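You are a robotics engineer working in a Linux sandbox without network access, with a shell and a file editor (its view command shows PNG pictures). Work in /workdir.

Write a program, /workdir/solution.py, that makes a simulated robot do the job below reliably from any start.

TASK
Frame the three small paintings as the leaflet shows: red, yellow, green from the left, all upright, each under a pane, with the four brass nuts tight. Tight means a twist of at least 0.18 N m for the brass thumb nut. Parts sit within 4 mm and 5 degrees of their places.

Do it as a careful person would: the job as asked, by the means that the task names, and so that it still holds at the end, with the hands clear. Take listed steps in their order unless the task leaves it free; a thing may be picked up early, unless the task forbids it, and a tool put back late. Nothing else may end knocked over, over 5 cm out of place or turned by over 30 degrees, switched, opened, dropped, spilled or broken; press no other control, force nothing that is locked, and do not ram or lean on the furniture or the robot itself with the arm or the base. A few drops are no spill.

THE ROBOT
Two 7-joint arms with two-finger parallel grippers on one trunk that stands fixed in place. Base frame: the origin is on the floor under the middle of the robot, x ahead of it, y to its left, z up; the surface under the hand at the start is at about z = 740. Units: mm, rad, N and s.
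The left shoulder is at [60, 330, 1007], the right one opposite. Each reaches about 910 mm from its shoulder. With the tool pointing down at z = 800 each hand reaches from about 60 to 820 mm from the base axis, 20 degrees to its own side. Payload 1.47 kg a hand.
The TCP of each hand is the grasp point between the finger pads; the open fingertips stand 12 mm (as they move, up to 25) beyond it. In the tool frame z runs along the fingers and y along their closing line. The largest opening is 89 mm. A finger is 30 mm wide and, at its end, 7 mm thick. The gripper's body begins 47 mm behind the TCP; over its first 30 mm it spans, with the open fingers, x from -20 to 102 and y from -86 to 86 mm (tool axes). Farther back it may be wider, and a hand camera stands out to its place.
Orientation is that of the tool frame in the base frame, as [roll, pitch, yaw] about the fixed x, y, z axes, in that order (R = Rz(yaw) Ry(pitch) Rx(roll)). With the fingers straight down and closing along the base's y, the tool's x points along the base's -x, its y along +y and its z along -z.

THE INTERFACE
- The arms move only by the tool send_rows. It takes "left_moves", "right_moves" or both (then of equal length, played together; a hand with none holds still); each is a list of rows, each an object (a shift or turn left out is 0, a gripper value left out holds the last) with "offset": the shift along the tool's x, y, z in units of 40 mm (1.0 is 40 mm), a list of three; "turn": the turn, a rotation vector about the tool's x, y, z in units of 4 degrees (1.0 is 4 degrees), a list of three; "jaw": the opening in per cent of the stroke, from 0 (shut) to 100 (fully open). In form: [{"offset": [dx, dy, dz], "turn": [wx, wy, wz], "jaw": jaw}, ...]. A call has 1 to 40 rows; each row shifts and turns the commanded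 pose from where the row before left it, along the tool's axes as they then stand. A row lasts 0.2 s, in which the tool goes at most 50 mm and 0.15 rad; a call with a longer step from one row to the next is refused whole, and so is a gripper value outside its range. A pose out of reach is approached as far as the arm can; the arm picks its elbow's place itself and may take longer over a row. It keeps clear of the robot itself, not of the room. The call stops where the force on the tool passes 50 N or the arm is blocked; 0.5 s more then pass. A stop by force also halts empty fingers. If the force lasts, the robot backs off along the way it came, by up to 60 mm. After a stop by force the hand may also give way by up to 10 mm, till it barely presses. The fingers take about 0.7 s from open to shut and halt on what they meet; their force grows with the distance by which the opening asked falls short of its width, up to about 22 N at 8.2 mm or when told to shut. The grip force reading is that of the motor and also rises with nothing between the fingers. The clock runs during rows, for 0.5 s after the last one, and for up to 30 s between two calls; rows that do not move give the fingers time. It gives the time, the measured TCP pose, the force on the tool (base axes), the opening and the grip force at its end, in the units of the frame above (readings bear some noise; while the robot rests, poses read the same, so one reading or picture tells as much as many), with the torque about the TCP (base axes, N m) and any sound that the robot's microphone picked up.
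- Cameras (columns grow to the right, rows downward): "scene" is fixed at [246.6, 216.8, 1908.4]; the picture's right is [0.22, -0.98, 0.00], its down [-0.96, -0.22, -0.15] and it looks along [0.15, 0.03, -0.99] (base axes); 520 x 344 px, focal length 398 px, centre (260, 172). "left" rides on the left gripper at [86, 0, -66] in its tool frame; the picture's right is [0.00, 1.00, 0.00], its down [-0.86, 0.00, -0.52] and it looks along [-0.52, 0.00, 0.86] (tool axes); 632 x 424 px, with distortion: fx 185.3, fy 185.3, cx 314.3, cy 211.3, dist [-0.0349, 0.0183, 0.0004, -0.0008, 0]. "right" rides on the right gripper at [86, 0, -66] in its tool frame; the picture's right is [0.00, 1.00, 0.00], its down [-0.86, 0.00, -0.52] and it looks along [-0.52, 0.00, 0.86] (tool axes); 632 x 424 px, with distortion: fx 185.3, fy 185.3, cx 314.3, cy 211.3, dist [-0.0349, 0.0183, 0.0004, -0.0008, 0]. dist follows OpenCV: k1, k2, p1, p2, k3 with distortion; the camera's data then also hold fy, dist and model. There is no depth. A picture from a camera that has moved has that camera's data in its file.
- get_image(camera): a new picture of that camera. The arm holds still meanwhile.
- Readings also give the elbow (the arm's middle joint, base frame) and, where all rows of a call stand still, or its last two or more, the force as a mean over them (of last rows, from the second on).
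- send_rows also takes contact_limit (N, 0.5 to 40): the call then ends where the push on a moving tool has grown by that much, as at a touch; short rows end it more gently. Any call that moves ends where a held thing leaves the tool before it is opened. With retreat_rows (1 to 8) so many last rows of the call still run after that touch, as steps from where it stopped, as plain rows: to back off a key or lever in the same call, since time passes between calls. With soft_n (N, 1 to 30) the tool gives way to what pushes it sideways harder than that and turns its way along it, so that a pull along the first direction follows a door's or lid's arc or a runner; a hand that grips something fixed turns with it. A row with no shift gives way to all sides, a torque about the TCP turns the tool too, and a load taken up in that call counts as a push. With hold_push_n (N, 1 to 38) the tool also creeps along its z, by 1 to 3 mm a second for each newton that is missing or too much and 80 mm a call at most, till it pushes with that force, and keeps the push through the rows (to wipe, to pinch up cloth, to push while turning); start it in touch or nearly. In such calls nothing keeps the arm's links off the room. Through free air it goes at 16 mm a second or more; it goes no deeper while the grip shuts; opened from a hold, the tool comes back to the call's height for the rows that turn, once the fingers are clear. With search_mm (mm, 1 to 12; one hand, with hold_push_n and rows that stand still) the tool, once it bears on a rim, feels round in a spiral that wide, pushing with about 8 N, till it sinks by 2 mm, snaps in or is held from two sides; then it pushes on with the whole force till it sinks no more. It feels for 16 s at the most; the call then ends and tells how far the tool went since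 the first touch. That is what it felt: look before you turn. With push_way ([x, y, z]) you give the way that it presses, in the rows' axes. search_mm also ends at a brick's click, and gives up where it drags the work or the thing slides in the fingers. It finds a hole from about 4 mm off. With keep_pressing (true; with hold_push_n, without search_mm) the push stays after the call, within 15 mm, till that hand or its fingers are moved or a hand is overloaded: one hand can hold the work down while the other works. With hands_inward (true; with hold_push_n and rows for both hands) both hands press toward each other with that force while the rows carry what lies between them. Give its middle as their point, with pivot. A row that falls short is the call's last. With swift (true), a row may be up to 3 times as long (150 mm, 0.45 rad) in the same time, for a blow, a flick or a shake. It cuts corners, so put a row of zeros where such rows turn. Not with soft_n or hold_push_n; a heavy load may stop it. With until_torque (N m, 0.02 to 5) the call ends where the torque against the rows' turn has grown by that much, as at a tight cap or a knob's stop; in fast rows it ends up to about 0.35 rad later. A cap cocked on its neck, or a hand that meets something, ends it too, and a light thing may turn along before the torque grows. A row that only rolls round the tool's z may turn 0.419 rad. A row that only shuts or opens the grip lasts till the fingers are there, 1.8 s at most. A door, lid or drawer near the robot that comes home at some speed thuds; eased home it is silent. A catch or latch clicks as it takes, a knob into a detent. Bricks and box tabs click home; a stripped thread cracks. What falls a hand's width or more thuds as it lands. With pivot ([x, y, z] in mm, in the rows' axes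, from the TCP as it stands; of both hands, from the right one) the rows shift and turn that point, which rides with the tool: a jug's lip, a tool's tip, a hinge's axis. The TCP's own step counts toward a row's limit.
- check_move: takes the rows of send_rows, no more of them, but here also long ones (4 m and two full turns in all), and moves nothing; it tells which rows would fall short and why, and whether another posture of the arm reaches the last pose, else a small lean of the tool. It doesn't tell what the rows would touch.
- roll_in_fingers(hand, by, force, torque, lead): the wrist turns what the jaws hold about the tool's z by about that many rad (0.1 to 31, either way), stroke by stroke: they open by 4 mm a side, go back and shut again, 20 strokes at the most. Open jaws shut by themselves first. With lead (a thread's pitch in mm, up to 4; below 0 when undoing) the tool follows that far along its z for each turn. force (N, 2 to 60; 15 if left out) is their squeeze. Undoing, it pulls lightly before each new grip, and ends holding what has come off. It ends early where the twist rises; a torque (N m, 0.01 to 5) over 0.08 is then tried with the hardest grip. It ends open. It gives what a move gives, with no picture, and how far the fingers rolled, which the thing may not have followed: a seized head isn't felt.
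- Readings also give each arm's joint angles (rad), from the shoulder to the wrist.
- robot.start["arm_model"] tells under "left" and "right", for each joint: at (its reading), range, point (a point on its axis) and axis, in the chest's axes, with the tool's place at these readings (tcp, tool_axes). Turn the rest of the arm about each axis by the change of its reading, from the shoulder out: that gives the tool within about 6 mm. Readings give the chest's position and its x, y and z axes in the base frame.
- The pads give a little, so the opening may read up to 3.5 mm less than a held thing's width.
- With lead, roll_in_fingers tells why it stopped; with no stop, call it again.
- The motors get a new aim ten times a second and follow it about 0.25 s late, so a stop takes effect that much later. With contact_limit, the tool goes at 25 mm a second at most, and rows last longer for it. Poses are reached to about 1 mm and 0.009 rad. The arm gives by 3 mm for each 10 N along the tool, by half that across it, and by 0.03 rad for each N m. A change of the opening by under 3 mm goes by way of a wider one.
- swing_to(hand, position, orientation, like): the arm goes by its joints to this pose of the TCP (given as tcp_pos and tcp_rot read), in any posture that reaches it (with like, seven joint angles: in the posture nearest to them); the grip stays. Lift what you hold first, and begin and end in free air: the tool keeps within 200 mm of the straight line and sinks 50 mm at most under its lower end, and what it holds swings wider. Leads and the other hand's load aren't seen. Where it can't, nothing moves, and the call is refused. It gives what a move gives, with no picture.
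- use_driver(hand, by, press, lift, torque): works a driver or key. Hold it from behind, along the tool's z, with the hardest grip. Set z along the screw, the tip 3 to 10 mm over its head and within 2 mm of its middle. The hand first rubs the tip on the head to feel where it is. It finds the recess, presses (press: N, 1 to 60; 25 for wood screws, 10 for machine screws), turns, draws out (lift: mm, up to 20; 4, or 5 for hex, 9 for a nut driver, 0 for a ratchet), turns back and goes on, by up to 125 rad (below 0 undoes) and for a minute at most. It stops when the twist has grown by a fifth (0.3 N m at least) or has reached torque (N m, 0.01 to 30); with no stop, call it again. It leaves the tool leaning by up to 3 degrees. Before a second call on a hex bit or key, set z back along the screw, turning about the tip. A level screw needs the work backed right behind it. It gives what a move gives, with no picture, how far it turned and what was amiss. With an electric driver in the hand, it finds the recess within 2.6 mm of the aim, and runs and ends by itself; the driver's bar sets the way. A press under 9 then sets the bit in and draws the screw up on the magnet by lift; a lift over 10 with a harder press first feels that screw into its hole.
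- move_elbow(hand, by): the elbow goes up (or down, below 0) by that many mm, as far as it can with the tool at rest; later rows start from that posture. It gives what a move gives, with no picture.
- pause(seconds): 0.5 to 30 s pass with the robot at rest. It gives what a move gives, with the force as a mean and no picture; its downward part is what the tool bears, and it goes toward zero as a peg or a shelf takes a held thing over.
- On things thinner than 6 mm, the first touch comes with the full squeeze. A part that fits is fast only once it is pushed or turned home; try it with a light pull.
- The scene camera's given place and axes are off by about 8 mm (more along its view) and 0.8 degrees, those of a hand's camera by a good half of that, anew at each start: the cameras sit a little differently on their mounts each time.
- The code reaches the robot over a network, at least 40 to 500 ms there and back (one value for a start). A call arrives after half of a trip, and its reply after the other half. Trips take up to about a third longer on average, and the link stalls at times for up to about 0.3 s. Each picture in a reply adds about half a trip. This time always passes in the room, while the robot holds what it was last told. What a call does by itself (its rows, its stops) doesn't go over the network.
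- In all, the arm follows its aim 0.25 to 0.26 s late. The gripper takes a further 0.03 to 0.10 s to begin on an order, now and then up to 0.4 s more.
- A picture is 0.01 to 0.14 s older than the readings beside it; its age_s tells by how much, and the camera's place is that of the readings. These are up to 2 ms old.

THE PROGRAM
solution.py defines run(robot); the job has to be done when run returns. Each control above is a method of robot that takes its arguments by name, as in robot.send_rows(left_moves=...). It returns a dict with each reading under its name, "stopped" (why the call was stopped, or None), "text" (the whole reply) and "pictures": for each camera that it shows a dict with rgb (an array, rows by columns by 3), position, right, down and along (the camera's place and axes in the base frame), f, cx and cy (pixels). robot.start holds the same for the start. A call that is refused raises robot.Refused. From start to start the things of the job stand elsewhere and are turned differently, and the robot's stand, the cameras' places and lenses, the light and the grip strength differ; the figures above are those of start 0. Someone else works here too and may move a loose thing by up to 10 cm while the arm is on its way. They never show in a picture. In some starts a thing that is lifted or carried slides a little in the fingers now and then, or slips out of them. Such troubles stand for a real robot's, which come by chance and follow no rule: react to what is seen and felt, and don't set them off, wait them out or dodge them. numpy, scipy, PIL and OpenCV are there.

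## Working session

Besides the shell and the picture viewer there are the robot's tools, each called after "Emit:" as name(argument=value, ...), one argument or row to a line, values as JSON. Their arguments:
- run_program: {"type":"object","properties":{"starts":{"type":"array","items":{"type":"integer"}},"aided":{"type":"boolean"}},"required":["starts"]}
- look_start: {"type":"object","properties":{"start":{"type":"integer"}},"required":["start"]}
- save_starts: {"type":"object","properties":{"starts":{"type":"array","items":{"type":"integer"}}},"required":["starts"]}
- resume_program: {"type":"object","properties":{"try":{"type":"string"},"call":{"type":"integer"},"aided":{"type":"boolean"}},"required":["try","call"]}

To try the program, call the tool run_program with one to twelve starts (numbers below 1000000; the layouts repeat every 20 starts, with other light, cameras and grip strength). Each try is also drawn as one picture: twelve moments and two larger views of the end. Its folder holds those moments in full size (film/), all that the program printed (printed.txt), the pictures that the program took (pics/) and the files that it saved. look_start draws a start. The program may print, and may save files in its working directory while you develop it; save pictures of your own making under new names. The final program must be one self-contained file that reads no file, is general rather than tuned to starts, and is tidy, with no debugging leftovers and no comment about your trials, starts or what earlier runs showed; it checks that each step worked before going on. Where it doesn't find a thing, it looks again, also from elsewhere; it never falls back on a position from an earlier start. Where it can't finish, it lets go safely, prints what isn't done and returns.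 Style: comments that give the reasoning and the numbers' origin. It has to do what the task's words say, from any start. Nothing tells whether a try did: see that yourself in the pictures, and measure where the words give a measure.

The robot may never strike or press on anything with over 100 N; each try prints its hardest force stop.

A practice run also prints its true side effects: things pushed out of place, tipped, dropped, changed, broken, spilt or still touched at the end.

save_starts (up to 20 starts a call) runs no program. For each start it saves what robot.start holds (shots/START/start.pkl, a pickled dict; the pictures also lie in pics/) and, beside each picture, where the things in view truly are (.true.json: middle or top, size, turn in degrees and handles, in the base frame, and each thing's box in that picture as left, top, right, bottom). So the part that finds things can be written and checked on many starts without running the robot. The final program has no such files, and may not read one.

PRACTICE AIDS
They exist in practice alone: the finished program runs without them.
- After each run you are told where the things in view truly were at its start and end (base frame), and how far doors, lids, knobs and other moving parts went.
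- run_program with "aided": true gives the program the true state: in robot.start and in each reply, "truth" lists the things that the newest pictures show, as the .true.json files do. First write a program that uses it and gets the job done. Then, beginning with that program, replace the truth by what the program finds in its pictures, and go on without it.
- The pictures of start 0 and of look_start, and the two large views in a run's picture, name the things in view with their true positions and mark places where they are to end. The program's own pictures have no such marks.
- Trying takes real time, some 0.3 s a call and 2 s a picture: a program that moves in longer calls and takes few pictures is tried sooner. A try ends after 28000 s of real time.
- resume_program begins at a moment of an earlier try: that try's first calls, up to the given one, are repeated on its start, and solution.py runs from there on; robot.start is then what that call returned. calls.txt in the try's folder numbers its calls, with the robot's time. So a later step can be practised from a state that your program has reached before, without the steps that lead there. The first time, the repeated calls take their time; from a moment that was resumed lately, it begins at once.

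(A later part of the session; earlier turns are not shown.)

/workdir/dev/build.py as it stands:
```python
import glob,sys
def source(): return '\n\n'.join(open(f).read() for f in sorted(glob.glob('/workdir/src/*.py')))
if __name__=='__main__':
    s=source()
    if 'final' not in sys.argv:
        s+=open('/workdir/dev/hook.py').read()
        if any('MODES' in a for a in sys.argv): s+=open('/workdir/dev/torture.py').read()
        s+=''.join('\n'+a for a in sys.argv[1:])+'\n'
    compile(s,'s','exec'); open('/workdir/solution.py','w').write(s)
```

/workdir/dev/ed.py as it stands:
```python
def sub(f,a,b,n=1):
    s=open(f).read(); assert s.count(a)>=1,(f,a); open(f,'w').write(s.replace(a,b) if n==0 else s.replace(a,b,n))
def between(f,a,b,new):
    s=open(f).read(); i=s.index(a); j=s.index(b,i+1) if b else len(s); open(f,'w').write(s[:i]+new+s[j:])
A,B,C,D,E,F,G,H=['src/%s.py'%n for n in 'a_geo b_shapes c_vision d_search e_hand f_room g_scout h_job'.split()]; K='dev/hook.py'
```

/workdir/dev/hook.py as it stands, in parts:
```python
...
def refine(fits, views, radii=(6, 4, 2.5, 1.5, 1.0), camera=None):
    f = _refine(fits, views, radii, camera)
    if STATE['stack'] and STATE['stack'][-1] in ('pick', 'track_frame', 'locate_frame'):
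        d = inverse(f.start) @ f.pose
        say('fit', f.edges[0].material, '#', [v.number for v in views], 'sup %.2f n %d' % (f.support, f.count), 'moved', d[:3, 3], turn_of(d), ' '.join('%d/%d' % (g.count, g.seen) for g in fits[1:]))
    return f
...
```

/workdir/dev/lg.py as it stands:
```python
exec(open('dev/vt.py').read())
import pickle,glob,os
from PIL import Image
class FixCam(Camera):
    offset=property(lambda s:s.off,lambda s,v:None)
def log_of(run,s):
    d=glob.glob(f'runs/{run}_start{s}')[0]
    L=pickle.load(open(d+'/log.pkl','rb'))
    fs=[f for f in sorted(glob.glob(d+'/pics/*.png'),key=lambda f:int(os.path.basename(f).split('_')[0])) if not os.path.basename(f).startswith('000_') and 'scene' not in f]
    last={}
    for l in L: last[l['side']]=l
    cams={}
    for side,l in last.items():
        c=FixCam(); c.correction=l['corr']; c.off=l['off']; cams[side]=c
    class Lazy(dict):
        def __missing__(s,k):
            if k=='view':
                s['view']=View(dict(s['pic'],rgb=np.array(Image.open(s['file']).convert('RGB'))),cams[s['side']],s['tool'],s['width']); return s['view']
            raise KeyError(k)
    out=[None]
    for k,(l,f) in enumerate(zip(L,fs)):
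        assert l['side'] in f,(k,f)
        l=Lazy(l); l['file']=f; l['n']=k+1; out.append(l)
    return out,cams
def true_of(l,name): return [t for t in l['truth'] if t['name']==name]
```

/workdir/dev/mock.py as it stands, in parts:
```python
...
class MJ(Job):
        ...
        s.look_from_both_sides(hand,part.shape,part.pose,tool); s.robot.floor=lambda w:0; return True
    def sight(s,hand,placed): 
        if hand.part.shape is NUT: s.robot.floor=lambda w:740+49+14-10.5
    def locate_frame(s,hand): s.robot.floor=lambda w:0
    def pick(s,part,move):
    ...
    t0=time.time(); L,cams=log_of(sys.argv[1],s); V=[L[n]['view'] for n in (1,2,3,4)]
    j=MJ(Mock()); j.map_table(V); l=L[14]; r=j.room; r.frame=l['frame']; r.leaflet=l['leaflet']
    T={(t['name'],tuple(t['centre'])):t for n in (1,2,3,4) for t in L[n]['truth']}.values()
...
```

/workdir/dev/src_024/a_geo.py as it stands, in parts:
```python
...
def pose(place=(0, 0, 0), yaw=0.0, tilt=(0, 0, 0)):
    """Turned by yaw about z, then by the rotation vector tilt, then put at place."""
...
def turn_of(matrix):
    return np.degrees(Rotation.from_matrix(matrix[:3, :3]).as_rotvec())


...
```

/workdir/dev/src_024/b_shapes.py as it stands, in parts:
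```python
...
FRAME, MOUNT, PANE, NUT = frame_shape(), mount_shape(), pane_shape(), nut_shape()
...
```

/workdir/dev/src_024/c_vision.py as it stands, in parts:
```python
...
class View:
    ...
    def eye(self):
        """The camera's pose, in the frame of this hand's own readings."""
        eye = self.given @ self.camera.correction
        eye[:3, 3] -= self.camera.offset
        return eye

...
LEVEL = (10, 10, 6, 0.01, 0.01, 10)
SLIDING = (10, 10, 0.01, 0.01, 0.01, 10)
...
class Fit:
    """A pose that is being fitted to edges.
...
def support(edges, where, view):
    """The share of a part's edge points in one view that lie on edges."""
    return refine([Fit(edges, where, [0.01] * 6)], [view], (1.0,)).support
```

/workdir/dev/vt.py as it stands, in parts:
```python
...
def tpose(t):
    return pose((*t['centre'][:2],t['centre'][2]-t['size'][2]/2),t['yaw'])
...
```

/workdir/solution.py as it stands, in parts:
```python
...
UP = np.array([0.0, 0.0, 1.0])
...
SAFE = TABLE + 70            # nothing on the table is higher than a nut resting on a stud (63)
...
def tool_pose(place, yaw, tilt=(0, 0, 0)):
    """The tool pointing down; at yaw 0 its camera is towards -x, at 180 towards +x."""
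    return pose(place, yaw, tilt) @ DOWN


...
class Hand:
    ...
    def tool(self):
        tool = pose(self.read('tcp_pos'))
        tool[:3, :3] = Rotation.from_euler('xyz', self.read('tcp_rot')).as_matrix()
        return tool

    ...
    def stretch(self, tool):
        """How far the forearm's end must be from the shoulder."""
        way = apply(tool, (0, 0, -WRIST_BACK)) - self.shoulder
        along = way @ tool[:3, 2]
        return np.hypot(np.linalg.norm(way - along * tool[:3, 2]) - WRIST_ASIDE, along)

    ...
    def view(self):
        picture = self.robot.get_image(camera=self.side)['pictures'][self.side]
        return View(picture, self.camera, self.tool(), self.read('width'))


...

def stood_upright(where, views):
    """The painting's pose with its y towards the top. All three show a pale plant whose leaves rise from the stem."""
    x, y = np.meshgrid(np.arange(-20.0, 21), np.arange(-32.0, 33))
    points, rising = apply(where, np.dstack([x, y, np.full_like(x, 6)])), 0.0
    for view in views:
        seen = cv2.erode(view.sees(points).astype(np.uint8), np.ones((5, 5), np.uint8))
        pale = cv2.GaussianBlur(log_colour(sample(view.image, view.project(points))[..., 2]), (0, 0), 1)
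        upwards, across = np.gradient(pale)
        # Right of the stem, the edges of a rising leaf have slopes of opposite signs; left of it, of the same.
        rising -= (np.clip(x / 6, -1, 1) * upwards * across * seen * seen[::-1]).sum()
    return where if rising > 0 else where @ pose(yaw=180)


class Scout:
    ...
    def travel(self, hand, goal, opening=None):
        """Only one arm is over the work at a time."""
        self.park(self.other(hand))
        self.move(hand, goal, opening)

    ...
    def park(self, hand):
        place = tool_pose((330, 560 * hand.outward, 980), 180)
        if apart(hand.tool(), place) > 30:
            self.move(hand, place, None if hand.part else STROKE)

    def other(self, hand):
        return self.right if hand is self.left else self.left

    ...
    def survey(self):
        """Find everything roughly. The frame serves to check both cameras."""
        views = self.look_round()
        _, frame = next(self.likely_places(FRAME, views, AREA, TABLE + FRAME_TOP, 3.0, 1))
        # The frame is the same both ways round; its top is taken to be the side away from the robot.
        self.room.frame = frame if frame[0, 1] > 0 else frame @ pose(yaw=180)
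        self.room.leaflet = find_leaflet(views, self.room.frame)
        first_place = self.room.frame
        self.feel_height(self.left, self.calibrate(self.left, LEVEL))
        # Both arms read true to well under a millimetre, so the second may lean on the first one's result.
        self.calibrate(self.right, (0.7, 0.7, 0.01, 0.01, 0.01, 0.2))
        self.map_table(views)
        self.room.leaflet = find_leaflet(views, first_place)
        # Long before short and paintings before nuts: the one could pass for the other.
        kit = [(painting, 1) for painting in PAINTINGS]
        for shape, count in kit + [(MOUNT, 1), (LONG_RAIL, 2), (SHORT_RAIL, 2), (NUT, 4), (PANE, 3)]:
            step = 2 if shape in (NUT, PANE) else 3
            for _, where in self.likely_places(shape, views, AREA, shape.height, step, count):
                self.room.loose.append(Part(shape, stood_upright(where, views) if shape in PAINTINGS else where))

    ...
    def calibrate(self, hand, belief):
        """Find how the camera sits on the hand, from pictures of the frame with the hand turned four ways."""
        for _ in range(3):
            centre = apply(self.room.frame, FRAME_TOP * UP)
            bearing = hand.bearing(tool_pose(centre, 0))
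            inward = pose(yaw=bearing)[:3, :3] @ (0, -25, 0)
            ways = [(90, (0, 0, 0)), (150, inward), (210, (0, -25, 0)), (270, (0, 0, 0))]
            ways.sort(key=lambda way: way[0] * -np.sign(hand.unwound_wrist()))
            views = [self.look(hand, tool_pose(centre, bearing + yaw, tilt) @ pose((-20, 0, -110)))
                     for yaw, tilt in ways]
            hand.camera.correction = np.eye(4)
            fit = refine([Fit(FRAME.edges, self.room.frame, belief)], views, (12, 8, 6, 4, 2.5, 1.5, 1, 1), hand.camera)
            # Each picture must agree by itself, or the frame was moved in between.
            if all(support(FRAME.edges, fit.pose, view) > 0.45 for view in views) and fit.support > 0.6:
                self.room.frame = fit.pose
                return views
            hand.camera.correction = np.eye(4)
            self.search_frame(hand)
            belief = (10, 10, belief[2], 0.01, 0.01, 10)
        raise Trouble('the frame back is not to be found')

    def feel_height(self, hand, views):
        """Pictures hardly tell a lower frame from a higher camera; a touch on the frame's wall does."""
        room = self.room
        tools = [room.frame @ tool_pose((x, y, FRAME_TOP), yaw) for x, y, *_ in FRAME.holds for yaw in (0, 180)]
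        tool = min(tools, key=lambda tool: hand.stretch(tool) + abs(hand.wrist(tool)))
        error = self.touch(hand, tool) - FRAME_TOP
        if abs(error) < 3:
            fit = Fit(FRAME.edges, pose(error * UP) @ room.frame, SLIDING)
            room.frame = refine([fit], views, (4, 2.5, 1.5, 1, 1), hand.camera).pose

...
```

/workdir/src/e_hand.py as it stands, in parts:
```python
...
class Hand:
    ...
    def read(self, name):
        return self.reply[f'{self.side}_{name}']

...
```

View /tmp/c1.png

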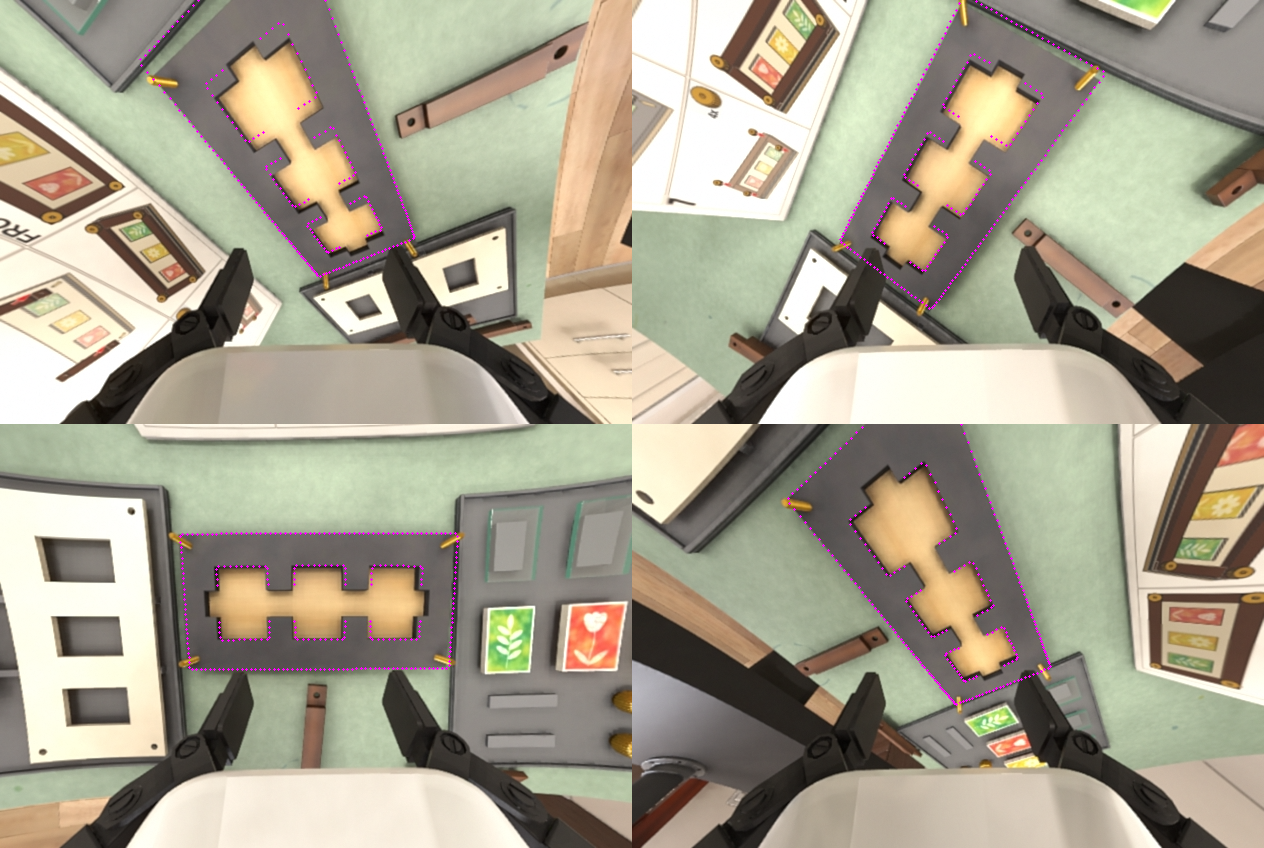

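```bash
cd /workdir && grep -n -A12 '^FRAME = \|^def frame_edges\|^FRAME_SOLIDS' src/b_shapes.py | head -60; grep -n -B1 -A14 '^CONTRAST' src/*.py | cut -c1-150; cat > dev/c2.py <<'E'
exec(open('dev/lg.py').read())
rng=np.random.default_rng(0)
for s in map(int,sys.argv[2:]):
    L,cams=log_of(sys.argv[1],s)
    for side,ns in (('left',(5,6,7,8)),('right',(9,10,11,12))):
        cam=cams[side]; V=[L[n]['view'] for n in ns]; tp=tpose(true_of(L[ns[0]],'frame back')[0]); tp[2,3]=740
        out=[]
        for name in ('old','pock'):
            bad=0
            for k in range(7):
                start=L[5]['frame'] if k==0 else L[5]['frame']@pose(np.r_[rng.normal(0,4,2),0],rng.normal(0,1.5))
                cam.correction=np.eye(4) if k==0 else pose(rng.normal(0,2,3),tilt=rng.normal(0,.2,3))
                if name=='old': fit=refine([Fit(FRAME.edges,start,LEVEL)],V,(12,8,6,4,2.5,1.5,1,1),cam)
                else:
                    fit=refine([Fit(FRAME.edges[1:],start,LEVEL)],V,(12,8,6,4),cam)
                    fit.edges=FRAME.edges; refine([fit],V,(2.5,2.5,1.5,1,1),cam)
                e=fit.pose[:3,3]-tp[:3,3]; bad+=abs(e).max()>1.6
                if k==0: out.append('%s E %s sup %.2f min %.2f'%(name,e.round(1),fit.support,min(support(FRAME.edges,fit.pose,v) for v in V))); c=cam.correction[:3,3].round(1)
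            out.append('bad %d'%bad)
        print(s,side,*out,c)
E
nproc; for s in "107 102 122" "103 105" "110 113 116" "118 119"; do python dev/c2.py 027 $s > /tmp/c2_${s:0:3}.txt & done; wait; cat /tmp/c2_*.txt
```

```text
11:FRAME_SOLIDS = ([box(290, 144, 0, POCKET_FLOOR)] + [box(290, 33, 0, FRAME_TOP, 0, y) for y in (-55.5, 55.5)]
12-                + [box(width, 78, 0, FRAME_TOP, x) for x, width in ((-127, 36), (-41, 28), (41, 28), (127, 36))]
13-                + [box(12, 12, 0, STUD_TOP, x, y) for x, y in STUDS])
14-# The leaflet is an A3 card that leans back; its origin is the middle of its foot. The box is
15-# 10 mm too large each way, and thick enough to take in the stand behind the card.
16-LEAFLET, LEAFLET_LEAN = box(60, 440, -10, 307, x=30), 30.0
17-
18-# How an edge of each material shows: weights on log (R, G, B), and by how much that sum is
19-# at least higher on the material than on what may lie behind it. Brass is yellow, or glares white.
20-# A pane is clear; only its side faces show, as teal lines.
21-CONTRAST = {'dark': [((0, -1.5, 1), 0.15)], 'ivory': [((0, 0, 1), 0.12)], 'print': [((0, 0, -1), 0.30)],
22-            'wood': [((1, -1, 0), 0.10)], 'brass': [((0, 1, -1), 0.25), ((1, 0, 0), 0.35)],
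23-            'bore': [((0, 1, 0), 0.25)], 'crease': [((1, 0, 0), 0.15)],
src/b_shapes.py-20-# A pane is clear; only its side faces show, as teal lines.
src/b_shapes.py:21:CONTRAST = {'dark': [((0, -1.5, 1), 0.15)], 'ivory': [((0, 0, 1), 0.12)], 'print': [((0, 0, -1), 0.30)],
src/b_shapes.py-22-            'wood': [((1, -1, 0), 0.10)], 'brass': [((0, 1, -1), 0.25), ((1, 0, 0), 0.35)],
src/b_shapes.py-23-            'bore': [((0, 1, 0), 0.25)], 'crease': [((1, 0, 0), 0.15)],
src/b_shapes.py-24-            'seam': [((-1, 0, 0), 0.08)], 'teal': [((-1, 1, 0), 0.015)]}
src/b_shapes.py-25-LINES = 'seam', 'teal'       # these show as thin lines, the others as steps
src/b_shapes.py-26-# The colours that an edge cannot be told from: a rail does not show against another, and a pane's side would
src/b_shapes.py-27-# pass for another's.
src/b_shapes.py-28-ALIKE = {'wood': ('wood', 'brass'), 'bore': ('wood', 'brass'), 'teal': ('teal',)}
src/b_shapes.py-29-
src/b_shapes.py-30-
src/b_shapes.py-31-class Edges:
src/b_shapes.py-32-    """Points on edges of one material, with the edge's direction and its two faces' normals."""
src/b_shapes.py-33-
src/b_shapes.py-34-    def __init__(self, material, samples, solids=()):
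src/b_shapes.py-35-        self.material, self.solids = material, solids
2
103 left old E [-0.3 -0.1  0. ] sup 0.91 min 0.85 bad 0 pock E [-0.3 -0.1 -0. ] sup 0.91 min 0.85 bad 2 [1.  4.3 5.9]
103 right old E [-0.4 -0.   0.3] sup 0.87 min 0.82 bad 1 pock E [-0.4 -0.   0.3] sup 0.87 min 0.82 bad 0 [ 2.  -1.2  5. ]
105 left old E [-0.1 -0.5  0.1] sup 0.95 min 0.93 bad 0 pock E [-0.1 -0.5  0.1] sup 0.95 min 0.93 bad 0 [6.9 0.2 2. ]
105 right old E [ 0.1 -0.5 -0.1] sup 0.95 min 0.93 bad 0 pock E [ 0.1 -0.5 -0.1] sup 0.95 min 0.93 bad 2 [4.1 0.7 5.4]
107 left old E [ 0.5 -4.8 -7.9] sup 0.62 min 0.52 bad 7 pock E [0.5 0.5 3.1] sup 0.80 min 0.76 bad 7 [ -2.2   0.5 -14.2]
107 right old E [-0.2  0.3 -0.4] sup 0.81 min 0.79 bad 2 pock E [-0.2  0.3 -0.4] sup 0.81 min 0.79 bad 0 [-1.  -2.7 -9.4]
102 left old E [ 0.6 -0.3 -0. ] sup 0.94 min 0.91 bad 0 pock E [ 0.6 -0.3 -0. ] sup 0.94 min 0.91 bad 0 [-0.4 -1.9 -0.1]
102 right old E [ 0.7 -0.4  0.1] sup 0.95 min 0.93 bad 0 pock E [ 0.7 -0.4  0.1] sup 0.95 min 0.93 bad 0 [ 1.4 -1.1  0.6]
122 left old E [ 0.3 -0.2  0.5] sup 0.95 min 0.91 bad 1 pock E [ 0.3 -0.2  0.5] sup 0.95 min 0.91 bad 0 [ 2.9 -2.2  8.4]
122 right old E [ 0.5 -0.2  0.4] sup 0.94 min 0.93 bad 0 pock E [ 0.5 -0.2  0.4] sup 0.94 min 0.93 bad 0 [ 3.1 -1.9  0.5]
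110 left old E [ 0.1 -0.6 -0.1] sup 0.86 min 0.84 bad 0 pock E [ 0.1 -0.6 -0.1] sup 0.86 min 0.84 bad 0 [ 1.2 -3.7  2.8]
110 right old E [-0.1 -0.8 -0.1] sup 0.85 min 0.63 bad 0 pock E [-0.1 -0.8 -0.1] sup 0.85 min 0.63 bad 0 [ 3.4 -3.2 -4.4]
113 left old E [-0.   0.6  0.1] sup 0.83 min 0.81 bad 0 pock E [-5.6  0.7 -0.2] sup 0.24 min 0.10 bad 4 [-2.3 -2.3 -0.3]
113 right old E [-0.1  0.7  0.1] sup 0.89 min 0.81 bad 1 pock E [-0.1  0.7  0.1] sup 0.89 min 0.81 bad 0 [-0.3  2.  -1.8]
116 left old E [ 0.3 -0.1 -0.3] sup 0.93 min 0.88 bad 1 pock E [ 0.3 -0.1 -0.3] sup 0.93 min 0.88 bad 0 [-3.9  2.6 -7.9]
116 right old E [ 0.3 -0.2  0.3] sup 0.92 min 0.90 bad 0 pock E [ 0.3 -0.2  0.3] sup 0.92 min 0.90 bad 0 [-2.8  4.9  1.9]
118 left old E [-0.  -0.1 -0.5] sup 0.78 min 0.71 bad 0 pock E [-0.  -0.1 -0.5] sup 0.78 min 0.72 bad 0 [2.6 1.5 0.4]
118 right old E [-0.  -0.   0.2] sup 0.86 min 0.81 bad 0 pock E [-0.  -0.1  0.2] sup 0.86 min 0.81 bad 0 [-2.7  2.3 -0.2]
119 left old E [-0.1  0.3 -0.7] sup 0.83 min 0.78 bad 0 pock E [-0.1  0.3 -0.7] sup 0.83 min 0.78 bad 0 [ 2.   0.1 -4.9]
119 right old E [-0.2  0.   0.1] sup 0.90 min 0.85 bad 0 pock E [-0.2  0.   0.1] sup 0.90 min 0.85 bad 0 [-4.4 -1.3 -9.9]
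```

```bash
cd /workdir && cat > dev/c2.py <<'E'
exec(open('dev/lg.py').read())
rng=np.random.default_rng(0)
def one(cam,V,start,c0,dz,pock):
    cam.correction=c0@pose((0,0,dz))
    fit=refine([Fit(FRAME.edges[pock:],start,SLIDING)],V,(12,8,6,4),cam)
    fit.edges=FRAME.edges; refine([fit],V,(2.5,1.5,1,1),cam)
    return fit.support,fit,cam.correction
for s in map(int,sys.argv[2:]):
    L,cams=log_of(sys.argv[1],s)
    for side,ns in (('left',(5,6,7,8)),('right',(9,10,11,12))):
        cam=cams[side]; V=[L[n]['view'] for n in ns]; tp=tpose(true_of(L[ns[0]],'frame back')[0]); tp[2,3]=740
        S=[]; t0=time.time()
        for k in range(5):
            start=L[5]['frame'] if k==0 else L[5]['frame']@pose(np.r_[rng.normal(0,4,2),0],rng.normal(0,1.5))
            c0=np.eye(4) if k==0 else pose(rng.normal(0,1,3)*(2,2,4),tilt=rng.normal(0,.2,3))
            r=[one(cam,V,start,c0,dz,p) for p in (0,1) for dz in (0,-8,8)]
            S.append([x[0] for x in r])
            if k==0: b=max(r,key=lambda x:x[0])
        S=np.array(S); bad=S<S.max()-0.04
        print(s,side,'E',(b[1].pose[:3,3]-tp[:3,3]).round(1),'sup %.2f'%b[0],b[2][:3,3].round(1),turn_of(b[2]),'bad',bad.sum(0),'all-edges x3:',bad[:,:3].all(1).sum(),'all6:',bad.all(1).sum(),'best false %.2f'%(S[bad].max() if bad.any() else 0),'%.1fs'%((time.time()-t0)/30),flush=True)
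E
for s in "107 102 122 103 105" "110 113 116 118 119"; do OMP_NUM_THREADS=1 python dev/c2.py 027 $s > /tmp/c3_${s:0:3}.txt & done; wait; cat /tmp/c3_*.txt
```

```text
107 left E [ 0.7 -0.2  0. ] sup 0.76 [ -1.9  -0.1 -11.2] [ 0.37  0.35 -0.01] bad [0 0 1 0 0 0] all-edges x3: 0 all6: 0 best false 0.41 0.1s
107 right E [-0.3  0.3 -0. ] sup 0.81 [-0.9 -2.7 -9.7] [-0.52 -0.11 -0.03] bad [0 0 3 0 0 0] all-edges x3: 0 all6: 0 best false 0.28 0.1s
102 left E [ 0.6 -0.3 -0. ] sup 0.94 [-0.4 -1.9 -0.1] [-0.26 -0.07 -0.18] bad [0 0 0 0 0 0] all-edges x3: 0 all6: 0 best false 0.00 0.1s
102 right E [ 0.7 -0.4  0. ] sup 0.95 [ 1.5 -1.1  0.7] [-0.05  0.1   0.11] bad [0 0 0 0 0 0] all-edges x3: 0 all6: 0 best false 0.00 0.1s
122 left E [ 0.4 -0.2  0. ] sup 0.95 [ 3.  -2.6  8.8] [-0.39  0.17  0.22] bad [0 0 0 0 0 0] all-edges x3: 0 all6: 0 best false 0.00 0.1s
122 right E [ 0.6 -0.2  0. ] sup 0.94 [ 3.2 -2.   0.8] [-0.14  0.12 -0.26] bad [0 0 0 0 1 0] all-edges x3: 0 all6: 0 best false 0.06 0.1s
103 left E [-0.3 -0.1 -0. ] sup 0.91 [1.  4.3 5.9] [-0.16  0.05 -0.09] bad [0 0 0 1 2 0] all-edges x3: 0 all6: 0 best false 0.28 0.1s
103 right E [-0.3  0.   0. ] sup 0.88 [ 2.  -1.4  5.2] [0.13 0.09 0.21] bad [0 0 0 1 1 0] all-edges x3: 0 all6: 0 best false 0.40 0.1s
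105 left E [-0.  -0.5  0. ] sup 0.95 [7.  0.1 2.1] [ 0.15  0.67 -0.21] bad [0 0 0 0 0 0] all-edges x3: 0 all6: 0 best false 0.00 0.1s
105 right E [ 0.1 -0.5 -0. ] sup 0.95 [4.1 0.7 5.3] [-0.79 -0.05 -0.19] bad [0 0 0 0 0 1] all-edges x3: 0 all6: 0 best false 0.89 0.1s
110 left E [ 0.1 -0.6 -0. ] sup 0.86 [ 1.2 -3.6  2.7] [ 0.59 -0.46 -0.58] bad [0 0 0 0 1 0] all-edges x3: 0 all6: 0 best false 0.20 0.1s
110 right E [-0.1 -0.8 -0. ] sup 0.85 [ 3.3 -3.2 -4.4] [-0.06  0.12 -0.01] bad [0 0 3 0 0 0] all-edges x3: 0 all6: 0 best false 0.29 0.1s
113 left E [-0.   0.6  0. ] sup 0.83 [-2.2 -2.4 -0.5] [ 0.15 -0.11 -0.4 ] bad [0 0 0 3 3 3] all-edges x3: 0 all6: 0 best false 0.24 0.1s
113 right E [-0.1  0.8  0. ] sup 0.89 [-0.4  1.9 -1.7] [-0.13 -0.3   0.49] bad [0 0 0 0 0 0] all-edges x3: 0 all6: 0 best false 0.00 0.1s
116 left E [ 0.3 -0.1 -0. ] sup 0.93 [-3.8  2.8 -8.2] [0.15 0.27 0.47] bad [0 0 0 0 0 0] all-edges x3: 0 all6: 0 best false 0.00 0.1s
116 right E [ 0.3 -0.2  0. ] sup 0.92 [-2.7  4.8  2.2] [-0.23  0.01  0.05] bad [0 0 0 0 0 0] all-edges x3: 0 all6: 0 best false 0.00 0.1s
118 left E [-0.1 -0.  -0. ] sup 0.78 [ 2.3  1.6 -0.1] [-0.23  0.29 -0.1 ] bad [0 0 0 0 0 0] all-edges x3: 0 all6: 0 best false 0.00 0.1s
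118 right E [ 0. -0.  0.] sup 0.86 [-2.8  2.2 -0.1] [ 0.09  0.3  -0.2 ] bad [1 1 0 0 1 0] all-edges x3: 0 all6: 0 best false 0.68 0.1s
119 left E [-0.2  0.3 -0. ] sup 0.83 [ 1.9  0.1 -5.6] [-0.09  0.2  -0.33] bad [0 0 0 1 1 0] all-edges x3: 0 all6: 0 best false 0.75 0.1s
119 right E [-0.2  0.   0. ] sup 0.90 [-4.5 -1.3 -9.8] [-0.06  0.26  0.  ] bad [0 0 1 0 0 0] all-edges x3: 0 all6: 0 best false 0.36 0.1s
```

```bash
cd /workdir && python - <<'E'
exec(open('dev/ed.py').read())
sub(G,'''        self.feel_height(self.left, self.calibrate(self.left, LEVEL))''','''        self.feel_height(self.left, self.calibrate(self.left, SLIDING))''')
sub(G,'''            hand.camera.correction = np.eye(4)
            fit = refine([Fit(FRAME.edges, self.room.frame, belief)], views, (12, 8, 6, 4, 2.5, 1.5, 1, 1), hand.camera)
''','''            fit = measure_with_camera(hand.camera, views, self.room.frame, belief)
''')
sub(G,'''            belief = (10, 10, belief[2], 0.01, 0.01, 10)
''','''            belief = SLIDING
''')
sub(G,'''        if abs(error) < 3:
''','''        if abs(error) < 5:               # or the fingers have missed the wall: a pocket is 10 mm deep
''')
sub(G,'''def stood_upright(where, views):''','''def measure_with_camera(camera, views, guess, belief):
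    """The frame's pose together with how the camera sits on the hand, which is left in the camera."""
    # A camera may sit over 10 mm off along its view. The frame then looks so much larger or smaller
    # that a tray's rim beside it would pass for its edge, so the fit is begun at three depths.
    tries = []
    for depth in (0, -8, 8):
        camera.correction = pose((0, 0, depth))
        fit = refine([Fit(FRAME.edges, guess, belief)], views, (12, 8, 6, 4, 2.5, 1.5, 1, 1), camera)
        tries.append((fit, camera.correction))
    fit, camera.correction = max(tries, key=lambda item: item[0].support)
    return fit


def stood_upright(where, views):''')
E
python dev/build.py final; awk 'length>120' solution.py | wc -l
grep -h ' stroke ' runs/027_start*/trace.txt | sed 's/  */ /g' | awk '{print $3}' | sort | uniq -c; grep -h 'catch_thread ->' runs/027_start*/trace.txt | awk '{print $NF}' | sort | uniq -c;  grep -H ' stroke stopped' runs/027_start*/trace.txt | sed 's/  */ /g' | cut -c1-260
for s in 102 103 110 113 116 119 122; do echo == $s; grep -E 'TOSS|WRIST|set_down|RELAY' runs/027_start$s/trace.txt | sed 's/  */ /g' | awk '/WRIST/{if(w++<1)print; next}{w=0;print}' | grep -v 't0.0)$' | cut -c1-150 | head -16; done
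```

```text
0
     31 None
      1 False
     30 True
== 102
== 103
 83.6 pick right cost 0.0 grip (0.0 0.0 29.0 y0.0 t0.0) goal (656.0 0.0 740.0 y180.0 t0.0) RELAY j 26
 98.6 TOSS (640.2 -8.7 794.2 y-151.0 t51.6)
 103.0 WRIST right [0.375, 0.625, 0.19, 2.094, 0.208, -0.489, -0.255] (642.4 -10.3 842.3 y-151.3 t51.8)
 125.7 pick left cost 24.0 grip (5.8 19.9 8.0 y9.6 t90.0) goal (657.3 -7.9 752.7 y180.0 t90.0) RELAY j 14
 146.9 set_down (657.3 -7.9 752.7 y180.0 t90.0)
 160.5 set_down -> [0.485, 0.897, 0.042, 1.19, -0.031, 1.052, 0.7]
 166.7 pick left cost 7.2 grip (2.2 19.9 13.0 y-96.3 t50.0) goal (473.7 219.6 748.4 y-90.0 t28.0) RELAY j 26
 190.0 set_down (473.7 219.6 748.4 y-90.0 t28.0)
 206.9 set_down -> [0.169, 0.468, 0.072, 1.913, 0.012, 1.143, 0.115]
 296.0 pick right cost 0.0 grip (0.0 0.0 29.0 y-90.0 t0.0) goal (658.0 0.0 740.0 y0.0 t0.0) RELAY j 26
 312.5 TOSS (643.0 -8.3 800.4 y-151.1 t48.0)
 318.6 WRIST right [0.571, 0.604, -0.106, 2.072, -0.143, -0.375, 0.164] (644.6 -8.9 839.9 y-151.2 t48.1)
 335.8 pick left cost 24.0 grip (0.2 18.5 -1.0 y89.5 t90.0) goal (658.1 8.0 752.8 y-0.0 t90.0) RELAY j 26
 357.8 set_down (658.1 8.0 752.8 y-0.0 t90.0)
 371.9 set_down -> [0.344, 0.932, 0.246, 1.161, -0.223, 1.065, -0.979]
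 380.2 pick right cost 9.2 grip (-1.8 20.5 6.6 y94.9 t68.0) goal (741.0 7.7 754.7 y90.0 t22.0) RELAY j 26
== 110
 81.9 pick right cost 0.0 grip (0.0 0.0 29.0 y180.0 t0.0) goal (476.0 -90.0 740.0 y60.0 t0.0) RELAY j 26
 96.3 TOSS (460.8 -98.8 804.0 y-150.0 t49.6)
 101.5 WRIST right [0.705, 0.059, -0.182, 2.492, 3.067, 0.272, -3.065] (461.8 -100.9 836.7 y-149.5 t49.4)
 106.1 WRIST right [2.419, 0.705, -1.77, 2.623, 2.157, 0.48, -1.623] (461.0 -101.3 905.9 y-149.4 t49.5)
 130.9 pick right cost 0.0 grip (0.0 0.0 29.0 y180.0 t0.0) goal (476.0 -90.0 740.0 y60.0 t0.0) RELAY j 26
 143.6 TOSS (462.2 -98.0 787.3 y-150.0 t43.8)
 148.1 WRIST right [0.529, 0.157, -0.021, 2.798, -0.031, -0.579, 0.014] (461.5 -99.5 840.9 y-149.7 t43.9)
 291.1 pick right cost 0.0 grip (0.0 0.0 29.0 y180.0 t0.0) goal (496.0 -84.0 740.0 y30.0 t0.0) RELAY j 26
 305.0 TOSS (481.0 -92.5 822.2 y-150.6 t48.7)
 309.8 WRIST right [0.639, 0.119, -0.126, 2.402, 3.07, 0.223, -3.063] (483.1 -95.5 838.4 y-150.3 t48.5)
 312.5 WRIST right [0.642, -0.01, -0.124, 2.337, 3.065, 0.03, -3.065] (485.6 -93.9 901.8 y-150.3 t48.5)
 337.2 pick left cost 0.0 grip (0.0 0.0 29.0 y180.0 t0.0) goal (496.0 -84.0 740.0 y30.0 t0.0) RELAY j 26
 355.5 TOSS (483.9 -72.5 820.7 y136.5 t46.6)
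 360.8 WRIST left [1.344, 0.562, -0.775, 2.328, -0.644, -0.579, 0.778] (484.0 -70.8 839.2 y136.6 t46.8)
== 113
 193.2 pick right cost 12.0 grip (0.0 0.0 24.8 y-90.0 t0.0) goal (584.9 -37.4 754.1 y-90.1 t0.0) RELAY j 52
 333.6 pick right cost 12.0 grip (0.0 0.0 22.8 y90.0 t0.0) goal (583.9 -37.5 754.1 y89.8 t0.0) RELAY j 52
 371.7 pick right cost 12.0 grip (0.0 0.0 22.8 y90.0 t0.0) goal (583.9 -37.5 754.1 y89.8 t0.0) RELAY j 52
 706.5 pick right cost 12.0 grip (0.0 0.0 22.8 y90.0 t0.0) goal (583.9 -37.5 754.1 y89.8 t0.0) RELAY j 52
 743.3 pick right cost 12.0 grip (0.0 0.0 22.8 y90.0 t0.0) goal (583.9 -37.5 754.1 y89.8 t0.0) RELAY j 52
1932.2 pick right cost 12.0 grip (0.0 0.0 29.0 y180.0 t0.0) goal (432.0 60.0 740.0 y0.0 t0.0) RELAY j 26
== 116
 91.3 pick left cost 0.0 grip (0.0 0.0 29.0 y30.0 t0.0) goal (262.0 32.0 740.0 y0.0 t0.0) RELAY j 26
 114.2 TOSS (251.7 47.3 784.6 y124.1 t53.2)
 122.1 WRIST left [-1.511, 0.546, 2.229, 2.985, -2.861, 0.424, 2.436] (249.6 45.7 843.9 y124.0 t53.6)
 127.4 WRIST left [-1.888, 0.696, 2.559, 2.948, -2.529, 0.124, 2.135] (249.9 49.0 908.6 y124.3 t52.9)
 160.2 pick right cost 0.0 grip (0.0 0.0 29.0 y0.0 t0.0) goal (636.0 -168.0 740.0 y180.0 t0.0) RELAY j 26
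 175.7 TOSS (618.2 -173.0 798.2 y-164.3 t53.7)
 180.0 WRIST right [0.337, 0.492, -0.072, 2.423, -0.026, -0.712, 0.045] (619.7 -172.8 839.7 y-164.3 t53.8)
 195.8 pick right cost 12.0 grip (0.0 0.0 29.0 y0.0 t0.0) goal (456.0 238.0 740.0 y180.0 t0.0) RELAY j 26
 395.9 pick left cost 0.0 grip (0.0 0.0 29.0 y0.0 t0.0) goal (348.3 -250.4 745.5 y-179.1 t0.0) RELAY j 26
 415.3 TOSS (340.9 -235.5 816.1 y116.4 t46.3)
 422.1 WRIST left [-1.346, -0.623, 2.506, 1.913, 2.189, 0.175, -1.845] (339.3 -236.0 837.0 y116.1 t46.2)
 526.0 pick right cost 0.0 grip (0.0 0.0 29.1 y0.0 t0.0) goal (628.0 -72.0 740.0 y-90.0 t0.0) RELAY j 24
 538.2 TOSS (604.8 -71.6 783.1 y-90.0 t52.0)
 542.9 WRIST right [0.721, 0.4, -0.257, 2.075, -2.002, 0.342, 0.84] (603.7 -73.8 844.4 y-89.8 t52.3)
== 119
 81.1 pick left cost 0.0 grip (0.0 0.0 29.0 y180.0 t0.0) goal (490.0 38.0 740.0 y0.0 t0.0) RELAY j 26
 99.5 TOSS (475.0 48.2 810.3 y145.8 t52.1)
 107.3 WRIST left [1.18, 0.436, -0.668, 2.683, -0.262, -0.845, 0.363] (475.7 49.2 839.6 y145.6 t52.2)
 190.4 pick right cost 0.0 grip (0.0 0.0 29.0 y-150.0 t0.0) goal (490.0 38.0 740.0 y0.0 t0.0) RELAY j 26
 204.2 TOSS (477.3 27.1 822.7 y-139.4 t46.5)
 210.2 WRIST right [1.323, 0.337, -0.548, 2.155, 2.669, 0.127, -2.487] (475.4 28.4 845.0 y-139.1 t46.5)
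 302.4 pick right cost 0.0 grip (0.0 0.0 29.1 y0.0 t0.0) goal (480.0 52.0 740.0 y-90.0 t0.0) RELAY j 24
 322.7 TOSS (502.5 53.1 782.6 y-90.1 t52.0)
 354.3 pick right cost 0.0 grip (0.0 0.0 29.1 y0.0 t0.0) goal (480.0 52.0 740.0 y-90.0 t0.0) RELAY j 24
 374.2 TOSS (503.6 50.4 783.4 y-90.2 t52.0)
 399.2 pick right cost 0.0 grip (0.0 0.0 29.1 y0.0 t0.0) goal (480.0 52.0 740.0 y-90.0 t0.0) RELAY j 24
 415.7 TOSS (503.2 53.0 783.1 y-89.9 t52.0)
 440.9 pick right cost 0.0 grip (0.0 0.0 29.1 y0.0 t0.0) goal (480.0 52.0 740.0 y-90.0 t0.0) RELAY j 24
 460.0 TOSS (503.4 51.6 783.3 y-90.1 t52.0)
 486.6 pick right cost 0.0 grip (0.0 0.0 29.1 y0.0 t0.0) goal (480.0 52.0 740.0 y-90.0 t0.0) RELAY j 24
 504.0 TOSS (503.5 51.9 783.4 y-90.0 t52.0)
== 122
1473.1 pick right cost 12.0 grip (0.0 0.0 29.0 y180.0 t0.0) goal (446.0 2.0 740.0 y0.0 t0.0) RELAY j 26
```

```bash
cd /workdir && time python dev/mock.py 027 103 110 2>&1 | tail -50 | cut -c1-150 | grep -v 'seat \['
```

```text
== 103 15
   pick red painting right 12.6 lean 0 w 52 RELAY [635. -88.]
   pick pane right 14.3 lean 0 w 52 RELAY [492. 240.]
   pick nut right 12.0 lean 0 w 26 RELAY [636.   0.]
   pick nut right 12.3 lean 0 w 26 RELAY [636.   0.]
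rim [ 426. -456.] [958. 742.] [(-4, 1, 'nut'), (-4, 1, 'nut'), (-4, 1, 'nut'), (-4, 1, 'nut')]
15 filled 7 s
== 110 15
   pick long rail right 3.0 lean 0 w 24 RELAY [ 586. -504.]
   pick green painting right 12.0 lean 0 w 52 RELAY [538. -24.]
   pick pane right 13.2 lean 0 w 52 RELAY [538. -24.]
   pick short rail right 14.0 lean 0 w 24 RELAY [520. -48.]
   pick nut right 12.9 lean 0 w 26 RELAY [530. -24.]
   pick nut right 12.0 lean 0 w 26 RELAY [530. -24.]
rim [ 426. -556.] [958. 642.] [(13, 0, 'nut'), (13, 0, 'nut'), (13, 0, 'nut'), (13, 0, 'nut')]
15 filled 11 s
[('brass', 120), ('brass', 16), ('bore', 32), ('brass', 120), ('brass', 16), ('bore', 32), ('brass', 120), ('brass', 16), ('bore', 32), ('brass', 120)
real	0m18.097s
user	0m18.180s
sys	0m0.113s
```

```bash
cd /workdir && python - <<'E'
exec(open('dev/ed.py').read())
sub(G,'''        place = tool_pose((330, 560 * hand.outward, 980), 180)
''','''        """Out to the hand's own side; but low over the table if it holds something that may slip."""
        place, rim = tool_pose((330, 560 * hand.outward, 980), 180), self.room.rim
        if hand.part:
            place[:3, 3] = *np.clip(place[:2, 3], rim.min(0) + 130, rim.max(0) - 130), SAFE + 50
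''')
E
cat > /tmp/m2.py <<'E'
src=open('dev/mock.py').read().replace("    def sight(s,hand,placed): \n","    def sight(s,hand,placed): \n        if hand.part.shape.size[0]>100: s.travel(s.other(hand),tool_pose(s.room.frame[:3,3]+150*UP,180)); print('PARKED',hand.side,hand.part.shape.name,hand.tool()[:3,3],(hand.tool()@hand.held)[:3,3],round(hand.stretch(hand.tool())))\n")
exec(src)
E
python /tmp/m2.py 027 103 110 116 107 2>&1 | grep -E 'PARKED|rim|filled|Error|==' | cut -c1-140; python dev/build.py final; awk 'length>120' solution.py | wc -l; cp solution.py solution_028.txt; grep -c -i -E 'truth|pickle|open\(' solution.py
```

```text
== 103 15
PARKED left window mount [556. 560. 860.] [556.   519.   835.86] 481
PARKED left short rail [556. 560. 860.] [556.   560.   830.89] 481
PARKED left short rail [556. 560. 860.] [556.   560.   830.89] 481
PARKED left long rail [556. 560. 860.] [506.   560.   830.89] 481
PARKED left long rail [556. 560. 860.] [506.   560.   830.89] 481
rim [ 426. -456.] [958. 742.] [(-4, 1, 'nut'), (-4, 1, 'nut'), (-4, 1, 'nut'), (-4, 1, 'nut')]
15 filled 7 s
== 110 15
PARKED left window mount [556. 512. 860.] [556.   553.   835.86] 463
PARKED right short rail [ 556. -426.  860.] [ 556.   -426.    830.89] 441
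PARKED left short rail [556. 512. 860.] [556.   512.   830.89] 463
PARKED left long rail [556. 512. 860.] [506.   512.   830.89] 463
PARKED right long rail [ 556. -426.  860.] [ 486.   -426.    830.89] 441
rim [ 426. -556.] [958. 642.] [(13, 0, 'nut'), (13, 0, 'nut'), (13, 0, 'nut'), (13, 0, 'nut')]
15 filled 11 s
== 116 15
PARKED left window mount [358. 560. 860.] [358.   519.   835.86] 317
PARKED left short rail [358. 560. 860.] [358.   560.   830.89] 317
PARKED right short rail [ 358. -326.  860.] [ 358.   -326.    830.89] 244
PARKED left long rail [358. 560. 860.] [308.   560.   830.89] 317
PARKED left long rail [358. 560. 860.] [308.   560.   830.89] 317
rim [ 228. -456.] [958. 744.] [(26, 0, 'nut'), (26, 0, 'nut'), (35, 0, 'nut'), (66, 0, 'nut')]
15 filled 2 s
== 107 15
PARKED left window mount [456. 512. 860.] [456.   553.   835.86] 373
PARKED left short rail [456. 512. 860.] [456.   512.   830.89] 373
PARKED left short rail [456. 512. 860.] [456.   512.   830.89] 373
PARKED left long rail [456. 512. 860.] [406.   512.   830.89] 373
PARKED left long rail [456. 512. 860.] [406.   512.   830.89] 373
0
0
```

```bash
cd /workdir && python /tmp/m2.py 027 107 2>&1 | tail -2 | cut -c1-200; sed "s/r.frame=l\['frame'\];/r.frame=l['frame']; r.frame[2,3]=740;/" dev/mock.py > /tmp/m3.py; python /tmp/m3.py 027 107 2>&1 | grep filled; cmp solution.py solution_028.txt && echo clean
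```

```text
  File "sol", line 1866, in empty_hands
Trouble: a part cannot be put down
15 filled 2 s
clean
```

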